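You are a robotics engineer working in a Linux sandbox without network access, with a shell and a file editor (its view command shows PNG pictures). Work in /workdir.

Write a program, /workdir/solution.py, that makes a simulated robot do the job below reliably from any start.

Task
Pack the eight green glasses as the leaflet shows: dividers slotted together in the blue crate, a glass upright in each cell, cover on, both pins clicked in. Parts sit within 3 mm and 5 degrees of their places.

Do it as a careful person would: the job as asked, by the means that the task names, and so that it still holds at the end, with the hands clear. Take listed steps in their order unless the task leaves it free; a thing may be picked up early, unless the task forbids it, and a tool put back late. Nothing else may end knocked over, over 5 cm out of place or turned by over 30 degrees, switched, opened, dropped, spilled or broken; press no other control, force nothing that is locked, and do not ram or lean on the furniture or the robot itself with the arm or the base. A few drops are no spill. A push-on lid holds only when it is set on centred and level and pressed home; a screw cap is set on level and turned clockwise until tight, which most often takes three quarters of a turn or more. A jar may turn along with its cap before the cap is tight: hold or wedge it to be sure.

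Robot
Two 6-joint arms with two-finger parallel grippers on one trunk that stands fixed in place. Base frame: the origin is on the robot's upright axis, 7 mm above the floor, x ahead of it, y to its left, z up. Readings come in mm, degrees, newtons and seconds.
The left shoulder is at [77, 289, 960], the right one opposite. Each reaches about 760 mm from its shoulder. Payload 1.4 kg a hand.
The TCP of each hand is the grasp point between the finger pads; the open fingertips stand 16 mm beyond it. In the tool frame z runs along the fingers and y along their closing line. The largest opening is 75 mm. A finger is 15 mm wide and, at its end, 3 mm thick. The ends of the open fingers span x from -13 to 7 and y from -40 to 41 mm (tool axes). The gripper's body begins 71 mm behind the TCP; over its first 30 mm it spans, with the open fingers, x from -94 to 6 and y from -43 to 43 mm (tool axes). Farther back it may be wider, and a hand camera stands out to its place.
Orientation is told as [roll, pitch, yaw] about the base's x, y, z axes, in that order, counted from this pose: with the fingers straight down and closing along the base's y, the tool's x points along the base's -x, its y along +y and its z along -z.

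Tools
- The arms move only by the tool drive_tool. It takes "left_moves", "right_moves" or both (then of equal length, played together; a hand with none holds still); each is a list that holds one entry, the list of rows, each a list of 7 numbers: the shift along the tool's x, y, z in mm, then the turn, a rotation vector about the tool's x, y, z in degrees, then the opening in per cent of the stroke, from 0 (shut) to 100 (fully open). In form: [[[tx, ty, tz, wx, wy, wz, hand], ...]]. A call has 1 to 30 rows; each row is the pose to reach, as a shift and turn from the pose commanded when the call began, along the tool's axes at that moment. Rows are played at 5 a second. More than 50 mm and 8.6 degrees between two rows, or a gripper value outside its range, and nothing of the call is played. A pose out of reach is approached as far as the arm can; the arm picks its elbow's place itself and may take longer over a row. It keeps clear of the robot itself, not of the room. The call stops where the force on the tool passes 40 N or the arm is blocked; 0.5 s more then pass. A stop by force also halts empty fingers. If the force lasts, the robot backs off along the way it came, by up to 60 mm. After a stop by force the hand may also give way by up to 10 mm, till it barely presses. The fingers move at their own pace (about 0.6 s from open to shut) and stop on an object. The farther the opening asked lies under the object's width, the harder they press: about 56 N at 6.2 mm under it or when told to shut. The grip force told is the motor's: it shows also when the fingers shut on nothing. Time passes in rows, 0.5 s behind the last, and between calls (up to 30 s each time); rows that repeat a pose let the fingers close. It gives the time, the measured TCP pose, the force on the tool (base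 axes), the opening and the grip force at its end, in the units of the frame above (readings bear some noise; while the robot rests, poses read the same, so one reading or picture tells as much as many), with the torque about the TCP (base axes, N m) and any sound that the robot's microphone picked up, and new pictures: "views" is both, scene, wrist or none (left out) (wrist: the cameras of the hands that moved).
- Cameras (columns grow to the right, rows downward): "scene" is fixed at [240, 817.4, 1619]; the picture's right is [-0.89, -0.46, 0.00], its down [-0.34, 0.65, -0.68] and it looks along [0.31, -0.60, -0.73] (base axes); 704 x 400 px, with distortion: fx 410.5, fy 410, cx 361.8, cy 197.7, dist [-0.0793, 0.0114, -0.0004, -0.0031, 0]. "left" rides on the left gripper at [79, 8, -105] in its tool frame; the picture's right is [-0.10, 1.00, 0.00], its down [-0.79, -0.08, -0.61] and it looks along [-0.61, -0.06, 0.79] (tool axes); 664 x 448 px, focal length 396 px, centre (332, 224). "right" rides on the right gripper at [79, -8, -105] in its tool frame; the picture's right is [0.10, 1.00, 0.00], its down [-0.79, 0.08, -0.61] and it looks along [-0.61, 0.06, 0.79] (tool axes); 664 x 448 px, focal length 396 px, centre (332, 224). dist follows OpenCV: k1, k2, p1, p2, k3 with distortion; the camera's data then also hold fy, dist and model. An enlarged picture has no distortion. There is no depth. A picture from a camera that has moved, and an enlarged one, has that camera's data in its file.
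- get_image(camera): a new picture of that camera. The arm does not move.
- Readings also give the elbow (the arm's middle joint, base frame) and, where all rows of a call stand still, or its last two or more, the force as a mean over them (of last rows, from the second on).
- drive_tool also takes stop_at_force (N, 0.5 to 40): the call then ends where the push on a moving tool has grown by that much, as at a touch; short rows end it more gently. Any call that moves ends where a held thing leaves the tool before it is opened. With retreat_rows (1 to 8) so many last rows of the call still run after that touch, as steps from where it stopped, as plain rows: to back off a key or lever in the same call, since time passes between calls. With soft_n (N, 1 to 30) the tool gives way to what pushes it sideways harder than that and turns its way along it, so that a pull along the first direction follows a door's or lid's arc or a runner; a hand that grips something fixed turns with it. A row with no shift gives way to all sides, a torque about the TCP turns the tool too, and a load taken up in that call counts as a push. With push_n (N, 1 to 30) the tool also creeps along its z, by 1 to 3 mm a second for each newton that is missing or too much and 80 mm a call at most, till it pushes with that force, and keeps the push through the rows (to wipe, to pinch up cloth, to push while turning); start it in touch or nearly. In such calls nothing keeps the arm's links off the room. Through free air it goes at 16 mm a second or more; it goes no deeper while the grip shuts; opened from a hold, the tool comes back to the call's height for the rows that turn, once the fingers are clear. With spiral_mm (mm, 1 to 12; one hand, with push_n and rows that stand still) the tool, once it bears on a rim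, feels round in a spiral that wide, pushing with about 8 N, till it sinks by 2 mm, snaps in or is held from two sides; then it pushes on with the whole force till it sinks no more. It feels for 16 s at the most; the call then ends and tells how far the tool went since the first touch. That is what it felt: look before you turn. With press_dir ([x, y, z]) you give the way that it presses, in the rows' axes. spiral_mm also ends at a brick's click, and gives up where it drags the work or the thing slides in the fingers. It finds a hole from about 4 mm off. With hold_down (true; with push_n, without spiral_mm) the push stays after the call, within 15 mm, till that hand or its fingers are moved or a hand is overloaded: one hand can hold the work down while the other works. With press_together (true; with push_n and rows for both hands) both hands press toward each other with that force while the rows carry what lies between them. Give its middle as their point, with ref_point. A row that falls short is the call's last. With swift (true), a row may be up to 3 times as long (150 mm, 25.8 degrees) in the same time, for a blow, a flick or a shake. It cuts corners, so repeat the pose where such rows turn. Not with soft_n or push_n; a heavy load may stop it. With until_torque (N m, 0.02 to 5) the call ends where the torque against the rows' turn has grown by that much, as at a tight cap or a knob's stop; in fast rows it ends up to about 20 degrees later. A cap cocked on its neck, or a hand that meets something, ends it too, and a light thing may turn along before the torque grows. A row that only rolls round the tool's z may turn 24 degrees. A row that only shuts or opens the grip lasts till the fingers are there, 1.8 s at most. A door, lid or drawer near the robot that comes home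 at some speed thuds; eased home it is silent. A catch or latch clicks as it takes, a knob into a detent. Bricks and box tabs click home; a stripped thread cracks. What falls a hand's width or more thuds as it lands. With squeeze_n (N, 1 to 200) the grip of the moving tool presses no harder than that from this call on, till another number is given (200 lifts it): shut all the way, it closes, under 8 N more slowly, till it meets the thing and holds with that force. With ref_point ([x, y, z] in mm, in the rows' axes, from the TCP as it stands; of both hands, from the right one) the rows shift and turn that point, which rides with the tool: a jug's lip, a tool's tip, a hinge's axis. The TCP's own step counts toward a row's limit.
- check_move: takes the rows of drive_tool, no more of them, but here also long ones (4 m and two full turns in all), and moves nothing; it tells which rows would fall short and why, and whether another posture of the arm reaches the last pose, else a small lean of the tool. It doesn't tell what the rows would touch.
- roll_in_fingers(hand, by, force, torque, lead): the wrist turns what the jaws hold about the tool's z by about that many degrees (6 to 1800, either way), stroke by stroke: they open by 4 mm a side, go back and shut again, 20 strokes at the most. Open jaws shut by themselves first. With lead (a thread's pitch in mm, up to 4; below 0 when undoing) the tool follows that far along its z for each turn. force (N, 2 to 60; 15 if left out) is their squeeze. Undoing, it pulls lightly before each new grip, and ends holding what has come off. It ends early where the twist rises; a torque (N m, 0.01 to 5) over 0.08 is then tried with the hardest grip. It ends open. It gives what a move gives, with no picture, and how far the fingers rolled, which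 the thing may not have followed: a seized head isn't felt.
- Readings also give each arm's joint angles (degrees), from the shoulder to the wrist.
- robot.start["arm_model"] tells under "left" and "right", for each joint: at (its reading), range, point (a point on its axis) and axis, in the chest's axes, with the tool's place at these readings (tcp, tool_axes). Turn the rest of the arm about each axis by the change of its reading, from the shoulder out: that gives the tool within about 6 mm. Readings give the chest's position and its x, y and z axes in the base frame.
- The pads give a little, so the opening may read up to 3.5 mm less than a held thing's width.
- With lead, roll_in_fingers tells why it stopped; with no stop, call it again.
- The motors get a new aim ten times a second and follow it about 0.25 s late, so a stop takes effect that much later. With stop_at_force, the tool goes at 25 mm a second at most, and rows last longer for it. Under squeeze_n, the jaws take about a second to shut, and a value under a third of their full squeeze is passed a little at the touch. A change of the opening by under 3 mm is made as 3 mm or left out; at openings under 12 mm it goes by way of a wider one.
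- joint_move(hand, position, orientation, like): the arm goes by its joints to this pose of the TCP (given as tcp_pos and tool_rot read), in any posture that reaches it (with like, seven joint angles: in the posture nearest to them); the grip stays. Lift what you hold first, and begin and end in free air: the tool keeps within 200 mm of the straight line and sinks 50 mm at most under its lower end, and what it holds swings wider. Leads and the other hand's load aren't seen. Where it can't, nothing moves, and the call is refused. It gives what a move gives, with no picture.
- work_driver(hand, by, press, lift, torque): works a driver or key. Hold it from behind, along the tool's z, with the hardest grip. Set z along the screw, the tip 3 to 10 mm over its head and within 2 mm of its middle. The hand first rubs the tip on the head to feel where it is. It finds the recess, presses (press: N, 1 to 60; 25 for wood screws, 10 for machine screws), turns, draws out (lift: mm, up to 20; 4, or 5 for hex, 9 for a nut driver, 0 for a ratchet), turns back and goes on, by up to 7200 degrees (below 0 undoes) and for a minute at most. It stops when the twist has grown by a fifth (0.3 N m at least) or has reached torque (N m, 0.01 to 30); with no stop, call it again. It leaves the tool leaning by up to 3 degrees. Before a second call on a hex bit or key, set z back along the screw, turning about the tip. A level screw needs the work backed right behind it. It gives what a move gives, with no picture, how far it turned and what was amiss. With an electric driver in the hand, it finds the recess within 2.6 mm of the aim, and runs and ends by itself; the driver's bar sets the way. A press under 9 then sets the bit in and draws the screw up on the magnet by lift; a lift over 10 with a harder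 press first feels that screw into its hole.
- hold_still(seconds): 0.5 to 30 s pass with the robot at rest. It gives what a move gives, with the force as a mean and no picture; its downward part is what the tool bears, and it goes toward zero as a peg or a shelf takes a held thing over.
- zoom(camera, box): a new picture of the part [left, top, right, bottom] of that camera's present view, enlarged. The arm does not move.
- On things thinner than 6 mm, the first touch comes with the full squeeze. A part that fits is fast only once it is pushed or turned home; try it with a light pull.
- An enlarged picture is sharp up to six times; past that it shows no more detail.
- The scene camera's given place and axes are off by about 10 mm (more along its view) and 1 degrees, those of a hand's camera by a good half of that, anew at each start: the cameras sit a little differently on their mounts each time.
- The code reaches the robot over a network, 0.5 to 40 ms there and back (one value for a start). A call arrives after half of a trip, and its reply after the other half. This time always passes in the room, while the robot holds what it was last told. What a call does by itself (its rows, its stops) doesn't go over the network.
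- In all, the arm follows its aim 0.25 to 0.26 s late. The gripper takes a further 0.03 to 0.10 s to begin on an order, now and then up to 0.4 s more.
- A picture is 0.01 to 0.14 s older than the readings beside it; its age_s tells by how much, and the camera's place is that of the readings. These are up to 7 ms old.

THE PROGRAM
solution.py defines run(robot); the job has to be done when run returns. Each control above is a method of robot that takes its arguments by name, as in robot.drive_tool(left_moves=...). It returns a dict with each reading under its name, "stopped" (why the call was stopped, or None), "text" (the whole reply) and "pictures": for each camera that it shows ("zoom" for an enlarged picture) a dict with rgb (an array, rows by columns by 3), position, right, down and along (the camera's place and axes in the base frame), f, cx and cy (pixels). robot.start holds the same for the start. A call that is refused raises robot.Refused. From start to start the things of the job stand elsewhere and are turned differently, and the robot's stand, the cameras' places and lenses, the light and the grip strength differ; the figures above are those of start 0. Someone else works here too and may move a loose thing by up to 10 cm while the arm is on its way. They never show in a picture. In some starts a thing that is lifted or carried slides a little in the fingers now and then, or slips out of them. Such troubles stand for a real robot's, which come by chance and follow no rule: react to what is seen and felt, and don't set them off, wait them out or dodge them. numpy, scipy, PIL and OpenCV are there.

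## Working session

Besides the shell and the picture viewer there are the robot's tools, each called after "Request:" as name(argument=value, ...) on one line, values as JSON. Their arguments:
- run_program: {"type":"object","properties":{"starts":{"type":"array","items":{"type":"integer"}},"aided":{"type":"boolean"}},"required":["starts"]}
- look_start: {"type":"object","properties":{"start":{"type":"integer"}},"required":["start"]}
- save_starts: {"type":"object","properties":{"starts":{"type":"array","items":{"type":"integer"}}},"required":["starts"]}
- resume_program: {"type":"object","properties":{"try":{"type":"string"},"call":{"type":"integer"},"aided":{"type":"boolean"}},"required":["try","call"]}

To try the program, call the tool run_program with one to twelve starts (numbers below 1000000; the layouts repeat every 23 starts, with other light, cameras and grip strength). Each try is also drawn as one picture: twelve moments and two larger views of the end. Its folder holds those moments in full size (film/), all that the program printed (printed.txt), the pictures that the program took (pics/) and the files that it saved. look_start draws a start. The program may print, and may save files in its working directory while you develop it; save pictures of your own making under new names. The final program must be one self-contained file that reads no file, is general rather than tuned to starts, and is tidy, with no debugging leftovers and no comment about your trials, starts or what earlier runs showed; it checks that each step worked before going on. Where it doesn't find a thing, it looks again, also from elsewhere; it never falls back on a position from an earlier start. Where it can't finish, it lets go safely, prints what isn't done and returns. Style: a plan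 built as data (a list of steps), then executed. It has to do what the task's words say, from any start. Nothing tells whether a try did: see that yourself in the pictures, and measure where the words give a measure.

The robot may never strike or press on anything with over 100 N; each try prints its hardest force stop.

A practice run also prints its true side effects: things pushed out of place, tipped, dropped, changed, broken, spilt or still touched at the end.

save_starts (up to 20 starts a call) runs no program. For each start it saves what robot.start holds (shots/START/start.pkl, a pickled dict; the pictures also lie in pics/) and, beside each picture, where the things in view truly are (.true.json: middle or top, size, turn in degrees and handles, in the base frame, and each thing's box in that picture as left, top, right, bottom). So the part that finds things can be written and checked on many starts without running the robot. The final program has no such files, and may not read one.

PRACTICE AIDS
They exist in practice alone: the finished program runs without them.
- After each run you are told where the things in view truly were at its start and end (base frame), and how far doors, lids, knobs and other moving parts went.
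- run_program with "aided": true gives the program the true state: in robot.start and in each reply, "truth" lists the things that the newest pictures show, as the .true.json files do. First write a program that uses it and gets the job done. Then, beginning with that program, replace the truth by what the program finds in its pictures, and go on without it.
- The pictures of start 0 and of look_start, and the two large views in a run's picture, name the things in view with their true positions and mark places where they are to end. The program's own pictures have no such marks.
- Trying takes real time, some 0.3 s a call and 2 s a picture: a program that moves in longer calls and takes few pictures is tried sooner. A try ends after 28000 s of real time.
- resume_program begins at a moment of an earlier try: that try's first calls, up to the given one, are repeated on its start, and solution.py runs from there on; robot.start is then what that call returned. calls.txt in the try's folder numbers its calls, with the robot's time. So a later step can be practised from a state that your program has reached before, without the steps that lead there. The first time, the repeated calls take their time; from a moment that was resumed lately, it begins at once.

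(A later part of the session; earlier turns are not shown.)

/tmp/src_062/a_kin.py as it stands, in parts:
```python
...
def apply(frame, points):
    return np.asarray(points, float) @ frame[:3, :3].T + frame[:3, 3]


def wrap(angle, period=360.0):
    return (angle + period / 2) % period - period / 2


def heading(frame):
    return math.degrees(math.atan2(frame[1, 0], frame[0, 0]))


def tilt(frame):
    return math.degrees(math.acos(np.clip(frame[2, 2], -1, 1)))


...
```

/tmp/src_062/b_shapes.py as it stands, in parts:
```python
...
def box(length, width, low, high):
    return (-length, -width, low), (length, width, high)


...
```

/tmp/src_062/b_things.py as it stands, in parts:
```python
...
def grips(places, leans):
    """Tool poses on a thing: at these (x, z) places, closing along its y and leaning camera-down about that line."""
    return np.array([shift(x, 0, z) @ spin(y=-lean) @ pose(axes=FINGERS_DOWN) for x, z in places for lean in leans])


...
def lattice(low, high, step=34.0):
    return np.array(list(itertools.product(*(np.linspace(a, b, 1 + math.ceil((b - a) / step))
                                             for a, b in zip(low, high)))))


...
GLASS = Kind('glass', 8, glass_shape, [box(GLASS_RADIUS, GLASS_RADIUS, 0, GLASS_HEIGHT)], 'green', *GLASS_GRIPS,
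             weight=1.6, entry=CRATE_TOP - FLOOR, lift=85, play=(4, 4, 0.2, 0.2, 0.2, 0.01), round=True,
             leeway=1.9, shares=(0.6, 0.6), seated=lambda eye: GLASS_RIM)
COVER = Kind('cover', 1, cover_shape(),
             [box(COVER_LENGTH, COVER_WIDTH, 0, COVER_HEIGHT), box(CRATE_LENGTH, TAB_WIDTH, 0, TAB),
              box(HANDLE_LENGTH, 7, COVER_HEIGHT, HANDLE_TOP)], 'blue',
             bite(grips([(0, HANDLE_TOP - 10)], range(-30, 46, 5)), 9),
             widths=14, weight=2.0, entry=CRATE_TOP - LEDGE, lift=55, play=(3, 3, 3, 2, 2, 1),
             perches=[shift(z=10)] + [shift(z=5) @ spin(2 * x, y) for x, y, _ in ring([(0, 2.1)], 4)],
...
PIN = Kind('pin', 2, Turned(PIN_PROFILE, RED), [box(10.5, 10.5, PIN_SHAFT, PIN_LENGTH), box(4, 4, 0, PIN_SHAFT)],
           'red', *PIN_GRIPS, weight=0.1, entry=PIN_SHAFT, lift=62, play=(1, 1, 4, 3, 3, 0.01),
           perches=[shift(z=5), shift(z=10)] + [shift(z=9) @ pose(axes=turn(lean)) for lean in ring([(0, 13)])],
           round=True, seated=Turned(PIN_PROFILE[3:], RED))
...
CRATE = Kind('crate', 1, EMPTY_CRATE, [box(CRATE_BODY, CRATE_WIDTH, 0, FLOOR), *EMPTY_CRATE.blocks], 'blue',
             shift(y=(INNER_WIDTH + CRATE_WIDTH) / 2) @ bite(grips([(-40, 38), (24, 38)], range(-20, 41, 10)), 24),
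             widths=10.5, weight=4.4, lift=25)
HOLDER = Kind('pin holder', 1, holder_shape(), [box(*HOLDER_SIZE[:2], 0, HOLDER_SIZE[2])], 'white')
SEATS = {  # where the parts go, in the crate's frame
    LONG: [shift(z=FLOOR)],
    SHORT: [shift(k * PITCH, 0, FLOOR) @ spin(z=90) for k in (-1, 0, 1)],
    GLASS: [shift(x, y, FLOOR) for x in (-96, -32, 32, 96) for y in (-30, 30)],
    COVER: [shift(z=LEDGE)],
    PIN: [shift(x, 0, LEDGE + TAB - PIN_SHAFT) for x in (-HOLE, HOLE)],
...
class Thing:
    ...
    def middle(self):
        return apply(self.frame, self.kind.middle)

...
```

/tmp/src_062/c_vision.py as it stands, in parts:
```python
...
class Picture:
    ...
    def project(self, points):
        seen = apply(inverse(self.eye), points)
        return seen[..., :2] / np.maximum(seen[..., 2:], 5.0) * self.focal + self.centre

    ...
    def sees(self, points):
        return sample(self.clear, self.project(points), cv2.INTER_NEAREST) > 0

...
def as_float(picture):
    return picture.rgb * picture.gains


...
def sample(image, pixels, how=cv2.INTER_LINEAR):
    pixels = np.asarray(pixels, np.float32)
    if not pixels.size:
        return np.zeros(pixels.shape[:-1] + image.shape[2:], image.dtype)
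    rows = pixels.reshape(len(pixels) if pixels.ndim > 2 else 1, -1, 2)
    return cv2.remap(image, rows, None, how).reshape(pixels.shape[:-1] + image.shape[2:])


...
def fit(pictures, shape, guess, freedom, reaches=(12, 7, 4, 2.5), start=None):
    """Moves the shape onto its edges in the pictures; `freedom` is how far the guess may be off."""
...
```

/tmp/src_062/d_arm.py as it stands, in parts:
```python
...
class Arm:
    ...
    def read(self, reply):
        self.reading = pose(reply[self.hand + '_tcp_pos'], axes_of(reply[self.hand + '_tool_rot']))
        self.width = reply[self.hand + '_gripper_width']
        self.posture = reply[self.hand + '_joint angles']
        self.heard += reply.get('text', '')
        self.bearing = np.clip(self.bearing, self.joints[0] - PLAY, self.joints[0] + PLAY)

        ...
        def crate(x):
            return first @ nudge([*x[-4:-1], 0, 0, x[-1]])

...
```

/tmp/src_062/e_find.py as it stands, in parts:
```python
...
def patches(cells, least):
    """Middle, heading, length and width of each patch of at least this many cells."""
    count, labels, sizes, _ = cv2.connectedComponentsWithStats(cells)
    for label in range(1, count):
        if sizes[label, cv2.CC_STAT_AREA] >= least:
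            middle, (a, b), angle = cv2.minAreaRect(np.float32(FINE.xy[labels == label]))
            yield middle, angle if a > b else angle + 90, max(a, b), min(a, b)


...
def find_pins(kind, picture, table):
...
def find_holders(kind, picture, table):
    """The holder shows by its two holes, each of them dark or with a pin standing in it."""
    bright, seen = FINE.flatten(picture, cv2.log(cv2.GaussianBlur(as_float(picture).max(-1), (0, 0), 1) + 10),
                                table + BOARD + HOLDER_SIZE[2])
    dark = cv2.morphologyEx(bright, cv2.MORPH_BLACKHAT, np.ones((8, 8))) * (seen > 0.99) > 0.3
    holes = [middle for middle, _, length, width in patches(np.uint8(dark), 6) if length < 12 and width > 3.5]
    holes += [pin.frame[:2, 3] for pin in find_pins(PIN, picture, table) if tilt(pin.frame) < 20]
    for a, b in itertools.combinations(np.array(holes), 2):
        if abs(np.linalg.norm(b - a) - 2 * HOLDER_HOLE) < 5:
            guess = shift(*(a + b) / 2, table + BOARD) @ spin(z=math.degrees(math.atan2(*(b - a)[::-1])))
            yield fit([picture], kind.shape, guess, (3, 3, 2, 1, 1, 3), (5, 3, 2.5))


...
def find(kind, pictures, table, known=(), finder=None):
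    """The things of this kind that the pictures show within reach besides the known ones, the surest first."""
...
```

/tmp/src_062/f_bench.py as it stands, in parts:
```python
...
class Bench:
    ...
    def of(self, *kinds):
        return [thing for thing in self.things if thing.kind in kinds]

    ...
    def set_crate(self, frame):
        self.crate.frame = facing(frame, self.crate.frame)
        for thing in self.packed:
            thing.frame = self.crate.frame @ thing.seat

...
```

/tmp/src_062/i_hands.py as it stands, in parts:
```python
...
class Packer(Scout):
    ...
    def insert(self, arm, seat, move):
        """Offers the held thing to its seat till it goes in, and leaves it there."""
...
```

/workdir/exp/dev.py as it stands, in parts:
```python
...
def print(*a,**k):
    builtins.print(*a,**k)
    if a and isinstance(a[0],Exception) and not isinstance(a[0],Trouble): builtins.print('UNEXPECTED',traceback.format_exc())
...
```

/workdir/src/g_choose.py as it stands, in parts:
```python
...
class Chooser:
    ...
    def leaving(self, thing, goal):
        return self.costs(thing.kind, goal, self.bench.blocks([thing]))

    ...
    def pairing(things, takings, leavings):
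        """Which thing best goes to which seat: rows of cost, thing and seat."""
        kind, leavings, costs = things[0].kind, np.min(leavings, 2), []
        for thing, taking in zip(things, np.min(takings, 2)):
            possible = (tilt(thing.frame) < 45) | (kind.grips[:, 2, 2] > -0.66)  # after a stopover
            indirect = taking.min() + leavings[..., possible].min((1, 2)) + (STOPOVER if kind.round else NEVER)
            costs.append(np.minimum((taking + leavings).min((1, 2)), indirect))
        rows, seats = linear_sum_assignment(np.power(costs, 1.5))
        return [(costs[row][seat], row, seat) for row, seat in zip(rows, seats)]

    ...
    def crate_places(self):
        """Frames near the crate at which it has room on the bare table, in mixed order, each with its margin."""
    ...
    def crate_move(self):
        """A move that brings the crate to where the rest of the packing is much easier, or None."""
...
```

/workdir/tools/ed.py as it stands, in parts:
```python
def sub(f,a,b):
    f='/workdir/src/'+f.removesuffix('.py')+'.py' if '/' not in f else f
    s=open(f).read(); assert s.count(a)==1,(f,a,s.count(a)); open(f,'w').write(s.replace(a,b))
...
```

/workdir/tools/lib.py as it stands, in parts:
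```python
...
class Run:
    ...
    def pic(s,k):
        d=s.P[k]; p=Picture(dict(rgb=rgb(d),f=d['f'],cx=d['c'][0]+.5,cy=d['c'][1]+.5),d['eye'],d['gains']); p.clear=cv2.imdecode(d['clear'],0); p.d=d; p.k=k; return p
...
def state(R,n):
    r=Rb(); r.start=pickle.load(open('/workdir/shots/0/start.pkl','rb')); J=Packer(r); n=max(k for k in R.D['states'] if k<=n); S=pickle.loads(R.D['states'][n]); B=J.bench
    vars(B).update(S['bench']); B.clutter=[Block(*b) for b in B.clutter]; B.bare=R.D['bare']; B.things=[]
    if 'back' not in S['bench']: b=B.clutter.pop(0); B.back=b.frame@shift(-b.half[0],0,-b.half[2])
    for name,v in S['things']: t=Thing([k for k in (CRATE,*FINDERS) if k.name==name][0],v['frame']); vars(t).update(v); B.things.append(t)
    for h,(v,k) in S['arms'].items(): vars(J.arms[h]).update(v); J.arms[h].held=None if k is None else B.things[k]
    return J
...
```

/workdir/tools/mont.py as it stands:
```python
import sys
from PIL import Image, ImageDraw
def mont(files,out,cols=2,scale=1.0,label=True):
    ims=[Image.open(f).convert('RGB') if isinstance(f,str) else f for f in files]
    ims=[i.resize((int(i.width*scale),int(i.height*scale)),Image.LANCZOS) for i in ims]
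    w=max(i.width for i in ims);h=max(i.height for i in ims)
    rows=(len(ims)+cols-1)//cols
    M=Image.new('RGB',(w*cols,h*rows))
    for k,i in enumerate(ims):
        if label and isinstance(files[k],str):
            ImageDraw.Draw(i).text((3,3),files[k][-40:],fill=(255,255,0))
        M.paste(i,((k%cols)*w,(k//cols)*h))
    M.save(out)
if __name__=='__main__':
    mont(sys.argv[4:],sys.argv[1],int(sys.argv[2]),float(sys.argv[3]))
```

```bash
cd /workdir && cat src/c_vision.py; cat > /tmp/t6.py <<'E'
exec(open('/workdir/tools/lib.py').read())
from multiprocessing import Pool
def one(r):
    R=Run(r); n=min(R.D['states']); J=state(R,n); B=J.bench; out=[]
    pins=np.mean([t.middle for t in B.of(PIN)],0)
    ks=[k for k in range(len(R.P)) if R.P[k]['n']<=n and R.P[k]['width']<10]
    for k in ks:
        p=R.pic(k)
        for f in find_holders(HOLDER,p,B.table):
            seen=p.sees(apply(f.frame,HOLDER.hull)).mean()
            if f.share>0.4:
                top=apply(f.frame,lattice(*box(20,6,17,17),4)); c=np.median(sample(as_float(p),p.project(top)),0)
                out.append((k,f.frame[:2,3].round().tolist(),round(np.linalg.norm((f.frame[:3,3]-pins)[:2])),'%.2f'%f.share,f.count,'%.2f'%seen,c.round().tolist()))
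    return r,out
with Pool(2) as p:
    for r,o in p.map(one,['runs/052_start113','runs/052_start120','runs/071_start136','runs/071_start143','runs/071_start144','runs/071_start139']):
        print(r)
        for x in o: print('   ',*x)
E
python3 /tmp/t6.py
```

```text
# ---------------------------------------------------------------- pictures

Fit = namedtuple('Fit', 'frame share count spread')


class Picture:
    """A white-balanced picture from a hand's camera, whose pose in the room is `eye`."""

    def __init__(self, data, eye, gains):
        self.rgb = np.asarray(data['rgb'])
        self.focal, self.centre = data['f'], np.array([data['cx'], data['cy']]) - 0.5
        self.eye, self.gains = eye, np.float32(gains)
        self.clear = np.zeros(self.rgb.shape[:2], np.uint8)
        self.clear[3:-3, 3:-3] = 1

    def project(self, points):
        seen = apply(inverse(self.eye), points)
        return seen[..., :2] / np.maximum(seen[..., 2:], 5.0) * self.focal + self.centre

    def rays(self, pixels):
        flat = (np.asarray(pixels, float) - self.centre) / self.focal
        return unit(np.concatenate([flat, np.ones_like(flat[..., :1])], -1) @ self.eye[:3, :3].T)

    def hide(self, hulls, margin=5):
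        """Marks what lies behind these convex bodies as not seen."""
        for hull in hulls:
            outline = cv2.convexHull(np.round(self.project(hull)).astype(np.int32))
            cv2.fillConvexPoly(self.clear, outline, 0)
            cv2.polylines(self.clear, [outline], True, 0, 2 * margin)

    def without(self, hulls):
        other = copy.copy(self)
        other.clear = self.clear.copy()
        other.hide(hulls)
        return other

    def scale(self, point):
        """Pixels to a millimetre at this point."""
        return self.focal / max(np.linalg.norm(point - self.eye[:3, 3]), 60)

    def sees(self, points):
        return sample(self.clear, self.project(points), cv2.INTER_NEAREST) > 0

    def colours(self, pixels):
        """Red, green, blue and the glasses' tint at these pixels."""
        rgb = sample(as_float(self), pixels)
        red, green, blue = np.moveaxis(np.log(rgb + 10), -1, 0)
        return np.concatenate([rgb, 200 * np.clip(green - np.maximum(red, (red + blue) / 2), 0, 1)[..., None]], -1)


@lru_cache(maxsize=6)
def as_float(picture):
    return picture.rgb * picture.gains


@lru_cache(maxsize=40)
def mask(picture, colour):
    """Where the picture has this colour."""
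    red, green, blue = cv2.split(cv2.log(cv2.GaussianBlur(as_float(picture), (0, 0), 0.8) + 10))
    if colour == 'blue':
        found = (blue - red > 0.33) & (blue - green > 0.13)
    elif colour == 'yellow':
        found = (green - blue > 0.36) & (red - green > -0.09) & (red - green < 0.45)
    elif colour == 'red':
        found = (red - green > 0.5) & (green - blue < 0.3)
    elif colour == 'teal':
        found = (green - red > 0.3) & (green - blue < 0.35 * (green - red)) & (blue - green < 0.1)
    else:
        found = (green - red > 0.1) & (green - (red + blue) / 2 > 0.09) & (green - blue > 0.35 * (green - red))
    return found.astype(np.uint8)


def sample(image, pixels, how=cv2.INTER_LINEAR):
    pixels = np.asarray(pixels, np.float32)
    if not pixels.size:
        return np.zeros(pixels.shape[:-1] + image.shape[2:], image.dtype)
    rows = pixels.reshape(len(pixels) if pixels.ndim > 2 else 1, -1, 2)
    return cv2.remap(image, rows, None, how).reshape(pixels.shape[:-1] + image.shape[2:])


def seek_edges(picture, shape, frame, reach):
    """Looks across each visible edge of the shape for that edge in the picture.

    Gives the points whose edge was found, its pixel, normal and cue there, and how many were sought.
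    """
    edges = shape(apply(inverse(frame), picture.eye[:3, 3]))
    edges = keep(edges, picture.sees(apply(frame, edges.points)))
    if len(edges.cue) < 4:
        return None
    pixels = picture.project(apply(frame, edges.points))
    along = unit(picture.project(apply(frame, edges.points + 0.1 * edges.along)) - pixels)
    normal = along[:, ::-1] * [-1, 1]
    normal[((picture.project(apply(frame, edges.points + 0.1 * edges.side)) - pixels) * normal).sum(1) < 0] *= -1
    rim = int(np.clip(3.6 * picture.focal / np.linalg.norm(apply(frame, edges.points[0]) - picture.eye[:3, 3]), 4, 14))
    offsets = np.arange(-round(2 * reach) - rim, round(2 * reach) + rim + 1) / 2
    spots = pixels[:, None] + normal[:, None] * offsets[:, None]
    profile = sum(picture.colours(spots + k * along[:, None]) for k in (-1.2, 0, 1.2)) / 3

    level = profile[..., :3].mean((1, 2), keepdims=True) + 1
    profile[..., :3] = (profile[..., :3] / level) ** 2.2 * level / 2.2  # blur is even only in linear light

    def moved(by):
        return profile[:, rim + by:profile.shape[1] - rim + by]

    step = moved(2) - moved(-2)
    strength = np.einsum('nmc,nc->nm', step, CUE_WEIGHTS[edges.cue])
    strength[edges.cue == ANY] = np.linalg.norm(step[edges.cue == ANY, :, :3], axis=2)
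    if RIM in edges.cue:
        core = np.mean([moved(k) for k in range(-(rim // 3), rim // 3 + 1)], 0)
        strength[edges.cue == RIM] = (core - (moved(rim) + moved(-rim)) / 2)[edges.cue == RIM, :, 3]
    offsets = offsets[rim:-rim]
    middle = strength[:, 1:-1]
    peaks = (middle >= strength[:, :-2]) & (middle > strength[:, 2:]) & (middle > 7)
    outside = moved(-4)[:, 1:-1]  # a silhouette hardly has the thing's own colour there
    peaks &= (edges.cue != RED)[:, None] | (outside[..., 0] < 3 * outside[..., 1])
    merit = np.sqrt(np.where(peaks, middle, 0)) * np.exp(-0.5 * (offsets[1:-1] / reach) ** 2)
    merit /= 1 + (edges.cue == YELLOW)[:, None] * (np.maximum(outside @ CUE_WEIGHTS[YELLOW], 0) / 15) ** 2
    found = np.flatnonzero(peaks.any(1))
    best = merit[found].argmax(1) + 1
    before, top, after = (strength[found, best + k] for k in (-1, 0, 1))
    offset = offsets[best] + 0.25 * (before - after) / (before - 2 * top + after)
    return (edges.points[found], pixels[found] + normal[found] * offset[:, None], normal[found],
            edges.cue[found], len(pixels))


def nudge(change):
    return pose(change[:3], turn(change[3:]))


def difference(frame, other):
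    """Shift and turn that lead from one frame to the other, in the first one's axes."""
    step = inverse(frame) @ other
    return np.r_[step[:3, 3], np.degrees(cv2.Rodrigues(step[:3, :3])[0].ravel())]


def misfit(picture, frame, points, pixels, normal):
    """How far the edges lie from where they were found, and how that changes with the frame."""
    local = inverse(picture.eye) @ frame
    seen = apply(local, points)
    scale = picture.focal / seen[:, 2:]
    error = ((pixels - seen[:, :2] * scale - picture.centre) * normal).sum(1)
    slope = np.c_[normal, -(normal * seen[:, :2]).sum(1) / seen[:, 2]] * scale @ local[:3, :3]
    return error, np.c_[slope, np.radians(np.cross(points, slope))]


def fit(pictures, shape, guess, freedom, reaches=(12, 7, 4, 2.5), start=None):
    """Moves the shape onto its edges in the pictures; `freedom` is how far the guess may be off."""
    frame = guess if start is None else start
    prior = np.diag(1 / np.square([*freedom, 0.25]))  # the last unknown is how far edges bleed, in pixels
    for reach in reaches:
        found = [(p, seek_edges(p, shape, frame, reach)) for p in pictures]
        found = [(p, edges) for p, edges in found if edges]
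        if not found:
            return Fit(guess, 0.0, 0, np.linalg.inv(prior)[:6, :6])
        signed, bleed = np.concatenate([edges[3] != ANY for _, edges in found]), 0.0
        for _ in range(4):
            error, slope = map(np.concatenate, zip(*(misfit(p, frame, *edges[:3]) for p, edges in found)))
            slope, left = np.c_[slope, signed], error - bleed * signed
            weighted = slope.T / (1 + (3 * left / reach) ** 2) ** 2 * (2.5 / reach) ** 2
            spread = np.linalg.inv(weighted @ slope + prior)
            *change, bleed = spread @ (weighted @ error - prior @ np.r_[difference(guess, frame), 0])
            frame = frame @ nudge(change)
    count = int((abs(left) < 0.4 * reach).sum())
    return Fit(frame, count / sum(edges[4] for _, edges in found), count, spread[:6, :6])


def refit(picture, shape, guess, slack, freedom, jumps=(), margin=0.06):
    """Fits a shape whose edges may be `slack` mm from the guess; a jump away from it has to gain by the margin."""
    reach = max(slack * picture.scale(guess[:3, 3]), 4)
    reaches = np.geomspace(reach, 2.5, 2 + int(2 * math.log(reach / 2.5)))
    first = fit([picture], shape, guess, freedom, reaches)
    others = [fit([picture], shape, guess @ jump, freedom, reaches) for jump in jumps if first.share < 0.97 - margin]
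    better = [other for other in others if other.share > first.share + margin and other.count > first.count]
    return max(better, key=lambda found: found.share, default=first)
runs/052_start113
    26 [406.0, 161.0] 474 0.58 44 1.00 [96.0, 132.0, 174.0]
    26 [439.0, 211.0] 529 0.68 52 1.00 [77.0, 108.0, 147.0]
    26 [481.0, 220.0] 546 0.54 41 1.00 [66.0, 93.0, 123.0]
    31 [518.0, 183.0] 521 0.50 38 1.00 [45.0, 66.0, 93.0]
    31 [540.0, 204.0] 549 0.47 36 1.00 [136.0, 172.0, 219.0]
    32 [538.0, 203.0] 547 0.51 39 1.00 [142.0, 178.0, 226.0]
    33 [371.0, -24.0] 287 0.57 43 1.00 [119.0, 154.0, 197.0]
    35 [359.0, -303.0] 12 0.68 52 1.00 [241.0, 246.0, 252.0]
    36 [359.0, -303.0] 12 0.67 51 1.00 [243.0, 252.0, 270.0]
    36 [832.0, -275.0] 484 0.42 30 0.94 [211.0, 214.0, 212.0]
    36 [855.0, -384.0] 510 0.46 35 1.00 [238.0, 237.0, 232.0]
    36 [855.0, -414.0] 515 0.54 41 1.00 [238.0, 237.0, 231.0]
    36 [871.0, -390.0] 527 0.57 43 1.00 [234.0, 235.0, 229.0]
runs/052_start120
    31 [622.0, -25.0] 476 0.59 45 1.00 [75.0, 118.0, 121.0]
    32 [569.0, -56.0] 420 0.42 32 1.00 [59.0, 81.0, 116.0]
    36 [807.0, -347.0] 472 0.66 50 1.00 [224.0, 225.0, 219.0]
    36 [808.0, -340.0] 474 0.51 39 1.00 [225.0, 226.0, 221.0]
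    36 [820.0, -328.0] 488 0.41 31 1.00 [226.0, 228.0, 221.0]
    36 [822.0, -317.0] 491 0.51 39 1.00 [227.0, 228.0, 222.0]
    37 [810.0, -533.0] 488 0.57 43 1.00 [218.0, 220.0, 214.0]
    40 [821.0, -535.0] 499 0.49 37 1.00 [206.0, 207.0, 200.0]
    40 [821.0, -489.0] 490 0.51 39 1.00 [204.0, 206.0, 199.0]
    40 [809.0, -341.0] 475 0.50 36 0.75 [180.0, 182.0, 179.0]
    40 [339.0, -408.0] 1 0.41 31 1.00 [189.0, 186.0, 183.0]
runs/071_start136
    28 [367.0, 102.0] 413 0.72 55 1.00 [73.0, 97.0, 127.0]
    29 [808.0, -155.0] 485 0.51 36 0.94 [210.0, 208.0, 199.0]
    29 [835.0, -158.0] 509 0.44 32 0.94 [212.0, 210.0, 200.0]
    29 [838.0, -142.0] 517 0.50 36 0.94 [212.0, 210.0, 200.0]
    36 [359.0, -303.0] 13 0.72 55 1.00 [239.0, 251.0, 250.0]
    38 [359.0, -303.0] 13 0.67 51 1.00 [239.0, 255.0, 254.0]
    39 [359.0, -303.0] 12 0.70 53 1.00 [240.0, 254.0, 251.0]
    39 [805.0, -231.0] 463 0.41 31 1.00 [221.0, 224.0, 215.0]
runs/071_start143
    27 [398.0, 22.0] 433 0.58 44 1.00 [68.0, 90.0, 119.0]
    27 [644.0, 22.0] 527 0.55 42 1.00 [46.0, 75.0, 76.0]
    27 [769.0, -314.0] 441 0.57 43 1.00 [213.0, 213.0, 203.0]
    31 [264.0, 274.0] 685 0.42 32 1.00 [130.0, 142.0, 149.0]
    32 [293.0, -66.0] 344 0.52 37 0.88 [78.0, 99.0, 126.0]
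    32 [292.0, -14.0] 396 0.43 33 1.00 [83.0, 107.0, 138.0]
    34 [339.0, -407.0] 1 0.50 38 1.00 [228.0, 226.0, 220.0]
    37 [338.0, -408.0] 1 0.41 31 1.00 [213.0, 204.0, 198.0]
runs/071_start144
    26 [354.0, 95.0] 410 0.50 38 1.00 [111.0, 140.0, 173.0]
    32 [525.0, 1.0] 378 0.54 41 1.00 [53.0, 72.0, 94.0]
    32 [636.0, 73.0] 503 0.41 31 1.00 [92.0, 120.0, 154.0]
    33 [318.0, -378.0] 65 1.00 76 1.00 [230.0, 230.0, 229.0]
    34 [319.0, -377.0] 63 1.00 76 1.00 [223.0, 223.0, 224.0]
    35 [318.0, -379.0] 66 1.00 49 0.50 [88.0, 87.0, 87.0]
    36 [318.0, -379.0] 65 1.00 76 1.00 [222.0, 221.0, 222.0]
    36 [774.0, -471.0] 485 0.54 39 0.94 [173.0, 172.0, 166.0]
runs/071_start139
    31 [373.0, -509.0] 167 1.00 76 1.00 [218.0, 217.0, 213.0]
    33 [372.0, -510.0] 168 1.00 76 1.00 [246.0, 249.0, 246.0]
    34 [372.0, -510.0] 168 1.00 76 1.00 [241.0, 242.0, 239.0]
```

```bash
cd /workdir && cp -r src /tmp/src_071 && cat tools/ed.py && cat > /tmp/e.py <<'E'
import sys; sys.path.insert(0,'/workdir/tools')
from ed import *
sub('src/e_find.py','''each of them dark or with a pin standing in it."""''','''each of them dark or with a pin standing in it that hides some edges."""''')
sub('src/e_find.py','''    holes = [middle for middle, _, length, width in patches(np.uint8(dark), 6) if length < 12 and width > 3.5]
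    holes += [pin.frame[:2, 3] for pin in find_pins(PIN, picture, table) if tilt(pin.frame) < 20]
    for a, b in itertools.combinations(np.array(holes), 2):
''','''    holes = [(middle, -0.15) for middle, _, length, width in patches(np.uint8(dark), 6) if length < 12 and width > 3.5]
    holes += [(pin.frame[:2, 3], 0.1) for pin in find(PIN, [picture], table) if tilt(pin.frame) < 20]
    for (a, credit_a), (b, credit_b) in itertools.combinations(holes, 2):
''')
sub('src/e_find.py','''            yield fit([picture], kind.shape, guess, (3, 3, 2, 1, 1, 3), (5, 3, 2.5))
''','''            found = fit([picture], kind.shape, guess, (3, 3, 2, 1, 1, 3), (5, 3, 2.5))
            yield found._replace(share=found.share + credit_a + credit_b)
''')
sub('src/g_choose.py','''possible = (tilt(thing.frame) < 45) | (kind''','''possible = (kind is GLASS and tilt(thing.frame) < 45) | (kind''')
E
python3 /tmp/e.py; cat > /tmp/t6.py <<'E'
exec(open('/workdir/tools/lib.py').read())
from multiprocessing import Pool
def one(r):
    R=Run(r); n=min(R.D['states']); J=state(R,n); B=J.bench; out=[]
    pins=np.mean([t.middle for t in B.of(PIN)],0)
    P=[R.pic(k) for k in range(len(R.P)) if R.P[k]['n']<=n and R.P[k]['width']<10]
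    H=find(HOLDER,P,B.table)
    return r,[(t.middle[:2].round().tolist(),round(np.linalg.norm((t.middle-pins)[:2]))) for t in H],[round(tilt(t.frame)) for t in B.of(PIN)]
with Pool(2) as p:
    for o in p.map(one,sorted(sum([glob.glob(f'runs/{b}_*') for b in ('049','052','062','071')],[]))): print(*o)
E
time python3 /tmp/t6.py
```

```text
def sub(f,a,b):
    f='/workdir/src/'+f.removesuffix('.py')+'.py' if '/' not in f else f
    s=open(f).read(); assert s.count(a)==1,(f,a,s.count(a)); open(f,'w').write(s.replace(a,b))
def between(f,a,z,b):
    f='/workdir/src/'+f.removesuffix('.py')+'.py' if '/' not in f else f
    s=open(f).read(); assert s.count(a)==1,(f,a,s.count(a)); i=s.index(a); j=s.index(z,i+1) if z else len(s); open(f,'w').write(s[:i]+b+s[j:])multiprocessing.pool.RemoteTraceback: 
"""
Traceback (most recent call last):
  File "/tmp/t6.py", line 7, in one
    H=find(HOLDER,P,B.table)
  File "/workdir/src/e_find.py", line 221, in find
    for found in (finder or FINDERS[kind])(kind, picture, table):
                 ~~~~~~~~~~~~~~~~~~~~~~~~~^^^^^^^^^^^^^^^^^^^^^^
  File "/workdir/src/e_find.py", line 158, in find_holders
    if abs(np.linalg.norm(b - a) - 2 * HOLDER_HOLE) < 5:
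                          ~~^~~
TypeError: unsupported operand type(s) for -: 'tuple' and 'tuple'
"""

The above exception was the direct cause of the following exception:

Traceback (most recent call last):
  File "/tmp/t6.py", line 10, in <module>
    for o in p.map(one,sorted(sum([glob.glob(f'runs/{b}_*') for b in ('049','052','062','071')],[]))): print(*o)
             ~~~~~^^^^^^^^^^^^^^^^^^^^^^^^^^^^^^^^^^^^^^^^^^^^^^^^^^^^^^^^^^^^^^^^^^^^^^^^^^^^^^^^^^^
TypeError: unsupported operand type(s) for -: 'tuple' and 'tuple'

real	0m1.411s
user	0m1.892s
sys	0m0.136s
```

```bash
cd /workdir && cat > /tmp/e.py <<'E'
import sys; sys.path.insert(0,'/workdir/tools')
from ed import *
sub('src/e_find.py','''            yield middle, angle if''','''            yield np.array(middle), angle if''')
E
python3 /tmp/e.py; time python3 /tmp/t6.py
```

```text
runs/049_start100 [([424.0, -239.0], 76)] [87, 117]
runs/049_start101 [([263.0, -474.0], 84)] [89, 88]
runs/049_start102 [([437.0, -400.0], 37)] [1, 86]
runs/049_start103 [([535.0, -321.0], 81)] [87, 69]
runs/049_start104 [([319.0, -344.0], 16)] [1, 86]
runs/049_start105 [([455.0, -197.0], 48)] [0, 87]
runs/049_start106 [([490.0, -225.0], 42)] [86, 88]
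runs/049_start107 [([381.0, -577.0], 66)] [87, 85]
runs/049_start108 [([457.0, -202.0], 81)] [86, 1]
runs/049_start109 [([468.0, -447.0], 34)] [87, 88]
runs/049_start110 [([473.0, -262.0], 98)] [86, 87]
runs/049_start111 [([394.0, -398.0], 118)] [88, 87]
runs/052_start104 [([319.0, -343.0], 16)] [1, 86]
runs/052_start112 [([488.0, -369.0], 65)] [86, 0]
runs/052_start113 [([359.0, -303.0], 12)] [0, 89]
runs/052_start114 [([486.0, -339.0], 117)] [88, 88]
runs/052_start115 [([494.0, -371.0], 47)] [87, 87]
runs/052_start116 [([373.0, -509.0], 165)] [67, 86]
runs/052_start117 [([421.0, -364.0], 62)] [86, 88]
runs/052_start118 [([392.0, -379.0], 56)] [88, 88]
runs/052_start119 [([434.0, -212.0], 73)] [1, 87]
runs/052_start120 [([339.0, -408.0], 1)] [0, 0]
runs/052_start121 [([317.0, -378.0], 66)] [86, 88]
runs/052_start122 [([447.0, -354.0], 88)] [88, 88]
runs/062_start123 [([423.0, -240.0], 76)] [86, 115]
runs/062_start124 [([264.0, -474.0], 83)] [88, 88]
runs/062_start125 [([437.0, -400.0], 37)] [86, 1]
runs/062_start126 [([535.0, -321.0], 81)] [87, 87]
runs/062_start127 [([319.0, -341.0], 16)] [1, 87]
runs/062_start128 [([456.0, -196.0], 48)] [1, 87]
runs/062_start129 [([491.0, -225.0], 42)] [86, 88]
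runs/062_start130 [([381.0, -577.0], 64)] [86, 86]
runs/062_start131 [([458.0, -202.0], 79)] [2, 86]
runs/062_start132 [([468.0, -449.0], 35)] [119, 87]
runs/062_start133 [([473.0, -262.0], 99)] [86, 86]
runs/062_start134 [([393.0, -398.0], 119)] [85, 87]
runs/071_start135 [([490.0, -370.0], 64)] [86, 1]
runs/071_start136 [([359.0, -302.0], 13)] [0, 89]
runs/071_start137 [([487.0, -339.0], 117)] [88, 88]
runs/071_start138 [([495.0, -370.0], 46)] [88, 88]
runs/071_start139 [([373.0, -509.0], 167)] [85, 117]
runs/071_start140 [([421.0, -362.0], 63)] [87, 86]
runs/071_start141 [([393.0, -380.0], 56)] [88, 88]
runs/071_start142 [([434.0, -213.0], 75)] [1, 86]
runs/071_start143 [([339.0, -407.0], 1)] [1, 1]
runs/071_start144 [([318.0, -378.0], 64)] [86, 88]
runs/071_start145 [([446.0, -354.0], 87)] [86, 86]
runs/071_start146 [([423.0, -240.0], 75)] [86, 114]
real	0m22.056s
user	0m39.279s
sys	0m2.145s
```

```bash
cd /workdir && cat > tools/t_move.py <<'E'
exec(open('/workdir/tools/lib.py').read())
from multiprocessing import Pool
def one(r):
    R=Run(r); n=min(R.D['states']); J=state(R,n); B=J.bench; C=J.chooser
    pins=np.mean([t.middle for t in B.of(PIN)],0)
    B.things=[t for t in B.things if t.kind is not HOLDER or np.linalg.norm(t.middle-pins)<250]
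    k=len(list(itertools.islice(C.crate_places(),700))); m=C.crate_move(); F=B.crate.frame
    s='%s places %d at %s %.0f'%(r[5:],k,F[:2,3].round(),wrap(heading(F),180))
    if m: F=m[1]; s+=' -> %s %.0f cost %.1f'%(F[:2,3].round(),wrap(heading(F),180),m[0].cost)
    B.things=[t for t in B.things if t.kind in (CRATE,COVER,PIN,HOLDER)]; B.of(COVER)[0].seat=SEATS[COVER][0]; B.set_crate(F)
    steep=PIN.grips[:,2,2]>-0.66
    for seat in SEATS[PIN]:
        L=C.leaving(B.of(PIN)[0],B.crate.frame@seat); s+='  | any %s lying %s'%(L.min((1,2)).round(),L[...,steep].min((1,2)).round())
    return s
with Pool(2) as p:
    for o in p.map(one,sorted(sum([glob.glob(f'runs/{b}_*') for b in sys.argv[1:]],[]))): print(o)
E
time python3 tools/t_move.py 062 071 > /tmp/m_new; SRC=/tmp/src_071 python3 tools/t_move.py 062 071 > /tmp/m_old; cat /tmp/m_new; diff /tmp/m_old /tmp/m_new
```

```text
1,24d0
< 062_start123 places 700 at [395. 157.] 7 -> [356. 156.] -84 cost 27.3  | any [1. 2.] lying [7. 3.]  | any [  1. 100.] lying [  3. 100.]
< 062_start124 places 700 at [405. -91.] 37 -> [372. -84.] 78 cost 26.3  | any [100.   2.] lying [100.   3.]  | any [2. 1.] lying [  3. 100.]
< 062_start125 places 700 at [435.   4.] -87  | any [100.   2.] lying [100.   3.]  | any [  2. 100.] lying [  3. 100.]
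< 062_start126 places 700 at [509. 107.] -9 -> [420.  60.] -78 cost 29.3  | any [100.   2.] lying [100.   3.]  | any [  2. 100.] lying [  3. 100.]
< 062_start127 places 700 at [485.  50.] 85  | any [100.   2.] lying [100.   3.]  | any [  2. 100.] lying [  3. 100.]
< 062_start128 places 700 at [482. 229.] -31 -> [388. 204.] -78 cost 22.2  | any [1. 2.] lying [7. 3.]  | any [  1. 100.] lying [  3. 100.]
< 062_start129 places 700 at [429. 178.] -63  | any [2. 3.] lying [100.   3.]  | any [  2. 100.] lying [  3. 100.]
< 062_start130 places 468 at [ 534. -241.] -36 -> [ 500. -132.] -12 cost 154.7  | any [100. 100.] lying [100. 100.]  | any [2. 2.] lying [3. 3.]
< 062_start131 places 700 at [431. 199.] -33 -> [356. 172.] -72 cost 22.8  | any [1. 2.] lying [100.   3.]  | any [  2. 100.] lying [  3. 100.]
< 062_start132 places 700 at [481. -43.] -51 -> [420. -20.] -90 cost 27.6  | any [100.   2.] lying [100.   3.]  | any [  2. 100.] lying [  3. 100.]
< 062_start133 places 700 at [458. 146.] -2 -> [452. 140.] -78 cost 28.1  | any [2. 2.] lying [100.   3.]  | any [  2. 100.] lying [  3. 100.]
< 062_start134 places 700 at [426.  37.] 3 -> [420.  28.] -84 cost 23.3  | any [  2. 100.] lying [  3. 100.]  | any [100.   2.] lying [100.   3.]
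< 071_start135 places 680 at [520.  42.] -14 -> [500.  12.] -72 cost 27.8  | any [100.   2.] lying [100.   3.]  | any [  2. 100.] lying [  3. 100.]
< 071_start136 places 700 at [432.  98.] 55  | any [1. 2.] lying [4. 3.]  | any [  2. 100.] lying [  5. 100.]
< 071_start137 places 700 at [503.  70.] 85  | any [100.   2.] lying [100.   3.]  | any [  2. 100.] lying [  3. 100.]
< 071_start138 places 700 at [487.  71.] 49 -> [404.  44.] -78 cost 28.2  | any [100.   2.] lying [100.   3.]  | any [  2. 100.] lying [  3. 100.]
< 071_start139 places 222 at [480. -92.] -0 -> [452. -68.] 6 cost 53.9  | any [100. 100.] lying [100. 100.]  | any [2. 3.] lying [100. 100.]
< 071_start140 places 700 at [440.  22.] 2 -> [372.  44.] 90 cost 22.5  | any [2. 2.] lying [100.   3.]  | any [  2. 100.] lying [  3. 100.]
< 071_start141 places 700 at [386.  19.] 81  | any [2. 2.] lying [100.   3.]  | any [  2. 100.] lying [  3. 100.]
< 071_start142 places 700 at [392. 208.] 56  | any [1. 1.] lying [3. 3.]  | any [  1. 100.] lying [  6. 100.]
< 071_start143 places 700 at [431. -36.] 2 -> [372.  -4.] -66 cost 15.1  | any [2. 2.] lying [  4. 100.]  | any [100.   1.] lying [100.   3.]
< 071_start144 places 598 at [494.  59.] -4 -> [372.  12.] 84 cost 25.9  | any [  2. 100.] lying [  3. 100.]  | any [100.   2.] lying [100.   3.]
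< 071_start145 places 576 at [466. 114.] 6 -> [356.  76.] 84 cost 26.6  | any [2. 2.] lying [8. 3.]  | any [  1. 100.] lying [  3. 100.]
< 071_start146 places 700 at [395. 157.] 7 -> [356. 156.] -78 cost 27.3  | any [  1. 100.] lying [  3. 100.]  | any [1. 2.] lying [9. 3.]multiprocessing.pool.RemoteTraceback: 
"""
Traceback (most recent call last):
  File "/workdir/tools/t_move.py", line 7, in one
    k=len(list(itertools.islice(C.crate_places(),700))); m=C.crate_move(); F=B.crate.frame
                                                           ~~~~~~~~~~~~^^
  File "/workdir/src/g_choose.py", line 180, in crate_move
    least, best = effort(crate.frame, np.inf) - CRATE_MOVE, None
                  ~~~~~~^^^^^^^^^^^^^^^^^^^^^
  File "/workdir/src/g_choose.py", line 172, in effort
    pairs = self.pairing(bench.loose(kind), takings, leavings)
  File "/workdir/src/g_choose.py", line 85, in pairing
    indirect = taking.min() + leavings[..., possible].min((1, 2)) + (STOPOVER if kind.round else NEVER)
                              ~~~~~~~~~~~~~~~~~~~~~~~~~~~^^^^^^^^
ValueError: zero-size array to reduction operation minimum which has no identity
"""

The above exception was the direct cause of the following exception:

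Traceback (most recent call last):
  File "/workdir/tools/t_move.py", line 16, in <module>
    for o in p.map(one,sorted(sum([glob.glob(f'runs/{b}_*') for b in sys.argv[1:]],[]))): print(o)
             ~~~~~^^^^^^^^^^^^^^^^^^^^^^^^^^^^^^^^^^^^^^^^^^^^^^^^^^^^^^^^^^^^^^^^^^^^^^
ValueError: zero-size array to reduction operation minimum which has no identity

real	0m5.224s
user	0m8.987s
sys	0m0.380s
```

```bash
cd /workdir && sed -i 's/possible = (kind is GLASS and tilt/possible = (kind is not PIN and tilt/' src/g_choose.py && time python3 tools/t_move.py 062 071 > /tmp/m_new; diff /tmp/m_old /tmp/m_new; grep "crate_move ->" runs/*_start{130,139,107,116}/out.txt
```

```text
runs/062_start130/out.txt:[85 139s p37] crate_move -> (1, array([ 92.2, -67.8,  -0. ,   0. ,   0. ,  24.1]))
runs/062_start130/out.txt:[108 181s p43] crate_move -> None
runs/062_start130/out.txt:[166 251s p57] crate_move -> (1, array([  7.9, -45.2,  -0.2,  -0.1,  -0. ,  42.2]))
runs/062_start130/out.txt:[190 291s p63] crate_move -> None
runs/062_start130/out.txt:[220 341s p71] crate_move -> None
runs/062_start130/out.txt:[252 387s p80] crate_move -> None
runs/062_start130/out.txt:[287 439s p88] crate_move -> (1, array([-39.7,   4. ,  -0.6,   0.2,  -0.1,  77.3]))
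runs/062_start130/out.txt:[310 482s p94] crate_move -> None
runs/071_start139/out.txt:[81 148s p34] crate_move -> (1, array([ 27.6, -24.4,   0. ,   0. ,   0. ,   6.1]))
runs/071_start139/out.txt:[105 187s p41] crate_move -> None
runs/071_start139/out.txt:[137 235s p50] crate_move -> (1, array([-41.5, -76.4,  -0.2,   0.1,   0.1,  41.9]))
runs/071_start139/out.txt:[160 273s p56] crate_move -> None
runs/071_start139/out.txt:[189 318s p64] crate_move -> None
runs/071_start139/out.txt:[218 360s p72] crate_move -> None
runs/071_start139/out.txt:[251 408s p81] crate_move -> None
runs/049_start107/out.txt:[83 133s p36] crate_move -> (1, array([125.1,  -4.5,   0. ,   0. ,   0. , -66. ]))
runs/049_start107/out.txt:[106 178s p42] crate_move -> None
runs/049_start107/out.txt:[136 229s p50] crate_move -> (1, array([ -2.6, -62.5,  -0.3,   0.1,  -0. , -47.9]))
runs/049_start107/out.txt:[159 269s p56] crate_move -> None
runs/049_start107/out.txt:[192 321s p65] crate_move -> (1, array([-46.8,  44.9,   0.5,   0.2,   0. ,  47.7]))
runs/049_start107/out.txt:[216 366s p71] crate_move -> None
runs/049_start107/out.txt:[253 418s p80] crate_move -> None
runs/049_start107/out.txt:[289 463s p90] crate_move -> None
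runs/050_start107/out.txt:[83 133s p36] crate_move -> (1, array([125. ,  -4.5,   0. ,   0. ,   0. , -66. ]))
runs/050_start107/out.txt:[105 175s p42] crate_move -> None
runs/050_start107/out.txt:[195 288s p61] crate_move -> (1, array([  1.6, -59.7,  -0.5,   0.1,  -0.2, -48.6]))
runs/050_start107/out.txt:[220 332s p67] crate_move -> None
runs/050_start107/out.txt:[260 389s p76] crate_move -> (1, array([-48.6,  46.4,  -0. ,   0.2,  -0. ,  47.2]))
runs/050_start107/out.txt:[287 435s p83] crate_move -> None
runs/050_start107/out.txt:[339 502s p95] crate_move -> None
runs/051_start107/out.txt:[82 134s p36] crate_move -> (1, array([124.9,  -4.6,  -0. ,   0. ,   0. , -66. ]))
runs/051_start107/out.txt:[107 180s p42] crate_move -> None
runs/051_start107/out.txt:[142 233s p51] crate_move -> (1, array([ -1.9, -62. ,  -0.3,   0.1,  -0. , -47.7]))
runs/051_start107/out.txt:[166 273s p57] crate_move -> None
runs/051_start107/out.txt:[237 373s p73] crate_move -> (1, array([-48.5,  46.7,  -0.4,   0. ,   0. ,  47.7]))
runs/051_start107/out.txt:[263 418s p79] crate_move -> None
runs/051_start107/out.txt:[296 469s p87] crate_move -> None
runs/052_start116/out.txt:[82 140s p34] crate_move -> (1, array([ 27.3, -24.5,  -0. ,   0. ,   0. ,   6. ]))
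runs/052_start116/out.txt:[105 177s p40] crate_move -> None
runs/052_start116/out.txt:[141 226s p50] crate_move -> (1, array([-41.6, -77.2,  -0.3,   0.2,   0.1,  41.7]))
runs/052_start116/out.txt:[163 262s p56] crate_move -> None
runs/052_start116/out.txt:[196 309s p65] crate_move -> None
runs/052_start116/out.txt:[229 352s p74] crate_move -> None
runs/052_start116/out.txt:[260 397s p83] crate_move -> None
real	1m30.867s
user	2m34.952s
sys	0m0.921s
```

```bash
cd /workdir && for s in 138 139; do echo == $s; n=$(grep -n "CARRY pin" runs/071_start$s/out.txt | head -1 | cut -d: -f1); tail -n +$n runs/071_start$s/out.txt | grep -v "  fit see_\(held\|crate\)\|press ->\|see_held ->\|seat_seen" | cut -c1-220 | head -70; done
```

```text
== 138
[601 808s p176] CARRY pin 2 call 601 cpu 50
[605 820s p177] ROUTE call 605 cpu 50
[605 820s p177] TAKE right pin [ 566.  -343.9  760.1] tilt 88 lean 17 cost 1.1 grip 11
[607 825s p178]   fit see_thing 0.97 111 [ 2.2 -0.4  1.6  0.2 -0.9 -0. ]
[611 829s p179]   fit see_thing 0.94 87 [ 0.9  0.7 -0.1 -0.3 -0.2 -0. ]
[614 830s p180]   fit see_thing 0.96 89 [ 0.6 -0.3 -0.1  0.1  0.1  0. ]
[616 833s p180] take -> width 19.2 lag [ 0.1  0.   0.1 -0.2  0.   0.2]
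[618 835s p181] SET_DOWN [ 522.5 -454.9  753.9]
[628 850s p183] ROUTE call 628 cpu 52
[628 850s p183] TAKE right pin [ 517.4 -474.4  754.6] tilt 88 lean 32 cost 4.1 grip 15
[630 856s p184]   fit see_thing 0.93 80 [ 1.5 -0.1 -3.7 -0.1  0.2  0. ]
[634 860s p185]   fit see_thing 0.95 62 [ 0.1 -0.1  0.1  0.1  0.1 -0. ]
[636 863s p185] take -> width 19.8 lag [ 0.1  0.5 -0.3  0.3  0.  -0. ]
[651 884s p189] offer -> True (0, 0, 0) -1.0
[656 891s p190] insert -> TRUE [array([-0. ,  0.3,  5. ,  1. ])]
[656 891s p190] CLICK_IN call 656 cpu 52
[669 907s p193] TEXT drive_tool stopped in row 4 (right hand): the force on the tool passed its limit at 40 N (the readings are from after the stop); the commanded pose is now the measured one heard: snap | stops so far:
[671 910s p193] click_in -> right lean 4 True [-0.   0.3  5.   1. ]
[673 912s p194] CARRY pin 1 call 673 cpu 53
[675 915s p195] ROUTE call 675 cpu 53
[675 915s p195] TAKE right pin [ 494.3 -338.2  761.3] tilt 87 lean 38 cost 6.5 grip 39
[677 920s p196]   fit see_thing 0.87 71 [ 2.1  0.3  2.6  0.2 -1.1  0. ]
[681 924s p197]   fit see_thing 0.88 42 [ 0.5  0.2 -0.1  0.  -0.4  0. ]
the fingers missed the pin
[684 929s p197] CARRY pin 1 call 684 cpu 55
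[686 933s p198] ROUTE call 686 cpu 55
[686 933s p198] TAKE right pin [ 496.5 -339.1  759.9] tilt 88 lean 37 cost 8.0 grip 39
[688 937s p199]   fit see_thing 0.88 73 [ 3.  -0.   0.7  0.  -0.1  0. ]
[693 943s p200]   fit see_thing 0.86 36 [ 0.9  0.3  0.   0.3 -0.6 -0. ]
the fingers missed the pin
[696 947s p200] CARRY pin 1 call 696 cpu 56
[698 951s p201] ROUTE call 698 cpu 57
[698 951s p201] TAKE right pin [ 492.5 -340.5  758.5] tilt 88 lean 37 cost 9.6 grip 39
[700 957s p202]   fit see_thing 0.87 71 [ 5.6 -2.2  2.7  0.7 -0.7  0. ]
[704 961s p203]   fit see_thing 0.92 34 [-0.   0.3 -0.2  0.1 -0.6  0. ]
[707 962s p204]   fit see_thing 0.90 35 [-0.1 -0.1 -0.3 -0.2 -0.1  0. ]
[709 965s p204] take -> width 7.0 lag [-0.1  0.4 -0.3  0.3  0.  -0. ]
[711 967s p205] SET_DOWN [548.  -61.  753.9]
[723 992s p207] ROUTE call 723 cpu 58
[723 992s p207] TAKE left pin [547.7 -41.5 751.5] tilt 88 lean 43 cost 5.1 grip 18
[725 998s p208]   fit see_thing 0.97 71 [ 3.4 -0.4 -1.1  0.1  0.5  0. ]
[731 1004s p209]   fit see_thing 0.87 46 [ 0.1  0.6  0.4 -1.   0.9 -0. ]
[737 1009s p210]   fit see_thing 0.85 50 [ 0.3 -0.4  0.   1.  -1.  -0. ]
[739 1012s p210] take -> width 19.8 lag [ 0.1  1.3 -2.5  1.5 -0.4  0.3]
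[767 1043s p215] offer -> False (0, 0, 0) 10.3
[799 1075s p220] offer -> False (0, 0, 0) 10.5
[826 1104s p224] offer -> True [0. 0. 0.] -0.8
[831 1111s p225] insert -> TRUE [array([-0.2, -1.3,  4. ,  2. ])]
[831 1111s p225] CLICK_IN call 831 cpu 60
[847 1129s p228] TEXT drive_tool None heard: snap
[849 1133s p228] click_in -> left lean 1 True [-0.2 -1.3  4.   2. ]
[851 1135s p229] LOCATE_CRATE left
[853 1137s p230] locate_crate -> [404.   42.3 745.5] -77.51787652653414
[855 1142s p230] cpu 60
== 139
[590 817s p183] CARRY pin 2 call 590 cpu 44
[592 820s p184] ROUTE call 592 cpu 45
[592 820s p184] TAKE right pin [ 316.5 -351.4  745.1] tilt 67 lean 27 cost 4.2 grip 2
[594 823s p185]   fit see_thing 0.97 110 [-0.6 -0.5  0.2  0.2  1.6 -0. ]
the hand does not get down to the pin
[599 831s p185] CARRY pin 2 call 599 cpu 45
[601 833s p186] ROUTE call 601 cpu 45
[601 833s p186] TAKE right pin [ 316.9 -350.7  749. ] tilt 87 lean 27 cost 7.1 grip 6
[603 836s p187]   fit see_thing 0.56 65 [-0.5  0.3 -0.5  2.5 -0.5  0. ]
the hand does not get down to the pin
[608 843s p187] CARRY pin 2 call 608 cpu 45
[610 846s p188] ROUTE call 610 cpu 46
[610 846s p188] TAKE right pin [ 316.6 -351.1  745.9] tilt 67 lean 8 cost 2.1 grip 9
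[612 851s p189]   fit see_thing 0.75 86 [-0.6 -0.2  2.6 -0.  -1.3  0. ]
[616 856s p190]   fit see_thing 0.82 97 [-0.2  0.1  0.6  0.1  0.4  0. ]
[618 859s p190] take -> width 19.6 lag [ 0.1  0.4  0.5 -0.5 -0.4  0.2]
[620 861s p191] SET_DOWN [354.5 -69.1 746.3]
[630 877s p193] ROUTE call 630 cpu 47
[631 884s p193] TAKE left pin [343.3 -52.8 744.9] tilt 88 lean 32 cost 5.7 grip 15
[633 889s p194]   fit see_thing 0.94 82 [ 1.1 -0.8 -3.5 -0.2  0.9  0. ]
[637 893s p195]   fit see_thing 0.85 55 [ 0.4  0.3  0.1 -0.1  0.   0. ]
[640 894s p196]   fit see_thing 0.85 55 [-0.2 -0.   0.3  0.2 -0.1 -0. ]
[642 898s p196] take -> width 19.8 lag [-0.   0.2 -0.2  0.1 -0.3 -0.1]
[657 919s p200] offer -> True (0, 0, 0) -1.0
[662 927s p201] insert -> TRUE [array([0.6, 0.5, 4. , 1. ])]
[662 927s p201] CLICK_IN call 662 cpu 48
[680 951s p205] TEXT drive_tool None heard: snap
[682 955s p205] click_in -> right lean 18 True [0.6 0.5 4.  1. ]
[684 958s p206] CARRY pin 1 call 684 cpu 48
[686 961s p207] ROUTE call 686 cpu 49
[686 961s p207] TAKE right pin [ 275.8 -373.4  745. ] tilt 88 lean 2 cost 0.8 grip 13
[688 968s p208]   fit see_thing 0.92 104 [-0.7  1.7 -0.9  0.2  1.2 -0. ]
[692 972s p209]   fit see_thing 0.73 78 [ 0.3  0.4  0.   0.5 -0.2  0. ]
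[694 976s p209] take -> width 17.7 lag [ 0.   0.1  0.3 -0.5 -0.3 -0.5]
[696 978s p210] SET_DOWN [ 362.5 -645.1  746.3]
[707 994s p212] ROUTE call 707 cpu 50
[707 994s p212] TAKE right pin [ 352.3 -624.3  745.8] tilt 88 lean 32 cost 4.5 grip 15
[709 997s p213]   fit see_thing 0.93 88 [ 0.5  0.2 -4.1  0.1  0.5 -0. ]
[713 1001s p214]   fit see_thing 0.98 65 [ 0.6  0.5 -0.2 -0.   0.1 -0. ]
[716 1003s p215]   fit see_thing 0.98 65 [ 0.4 -0.   0.1  0.1 -0.   0. ]
[718 1007s p215] take -> width 19.8 lag [-0.  -0.   0.2 -0.3 -0.3 -0.1]
[744 1037s p221] offer -> True (0, 0, 0) -1.0
[749 1045s p222] insert -> TRUE [array([-0.6, -0.5,  5. ,  1. ])]
[749 1045s p222] CLICK_IN call 749 cpu 51
[762 1060s p225] TEXT drive_tool None heard: snap
[764 1063s p225] click_in -> right lean 2 True [-0.6 -0.5  5.   1. ]
[766 1065s p226] LOCATE_CRATE right
[768 1067s p227] locate_crate -> [ 419.9 -148.   737.1] 48.02038331540344
[774 1078s p229] cpu 52
```

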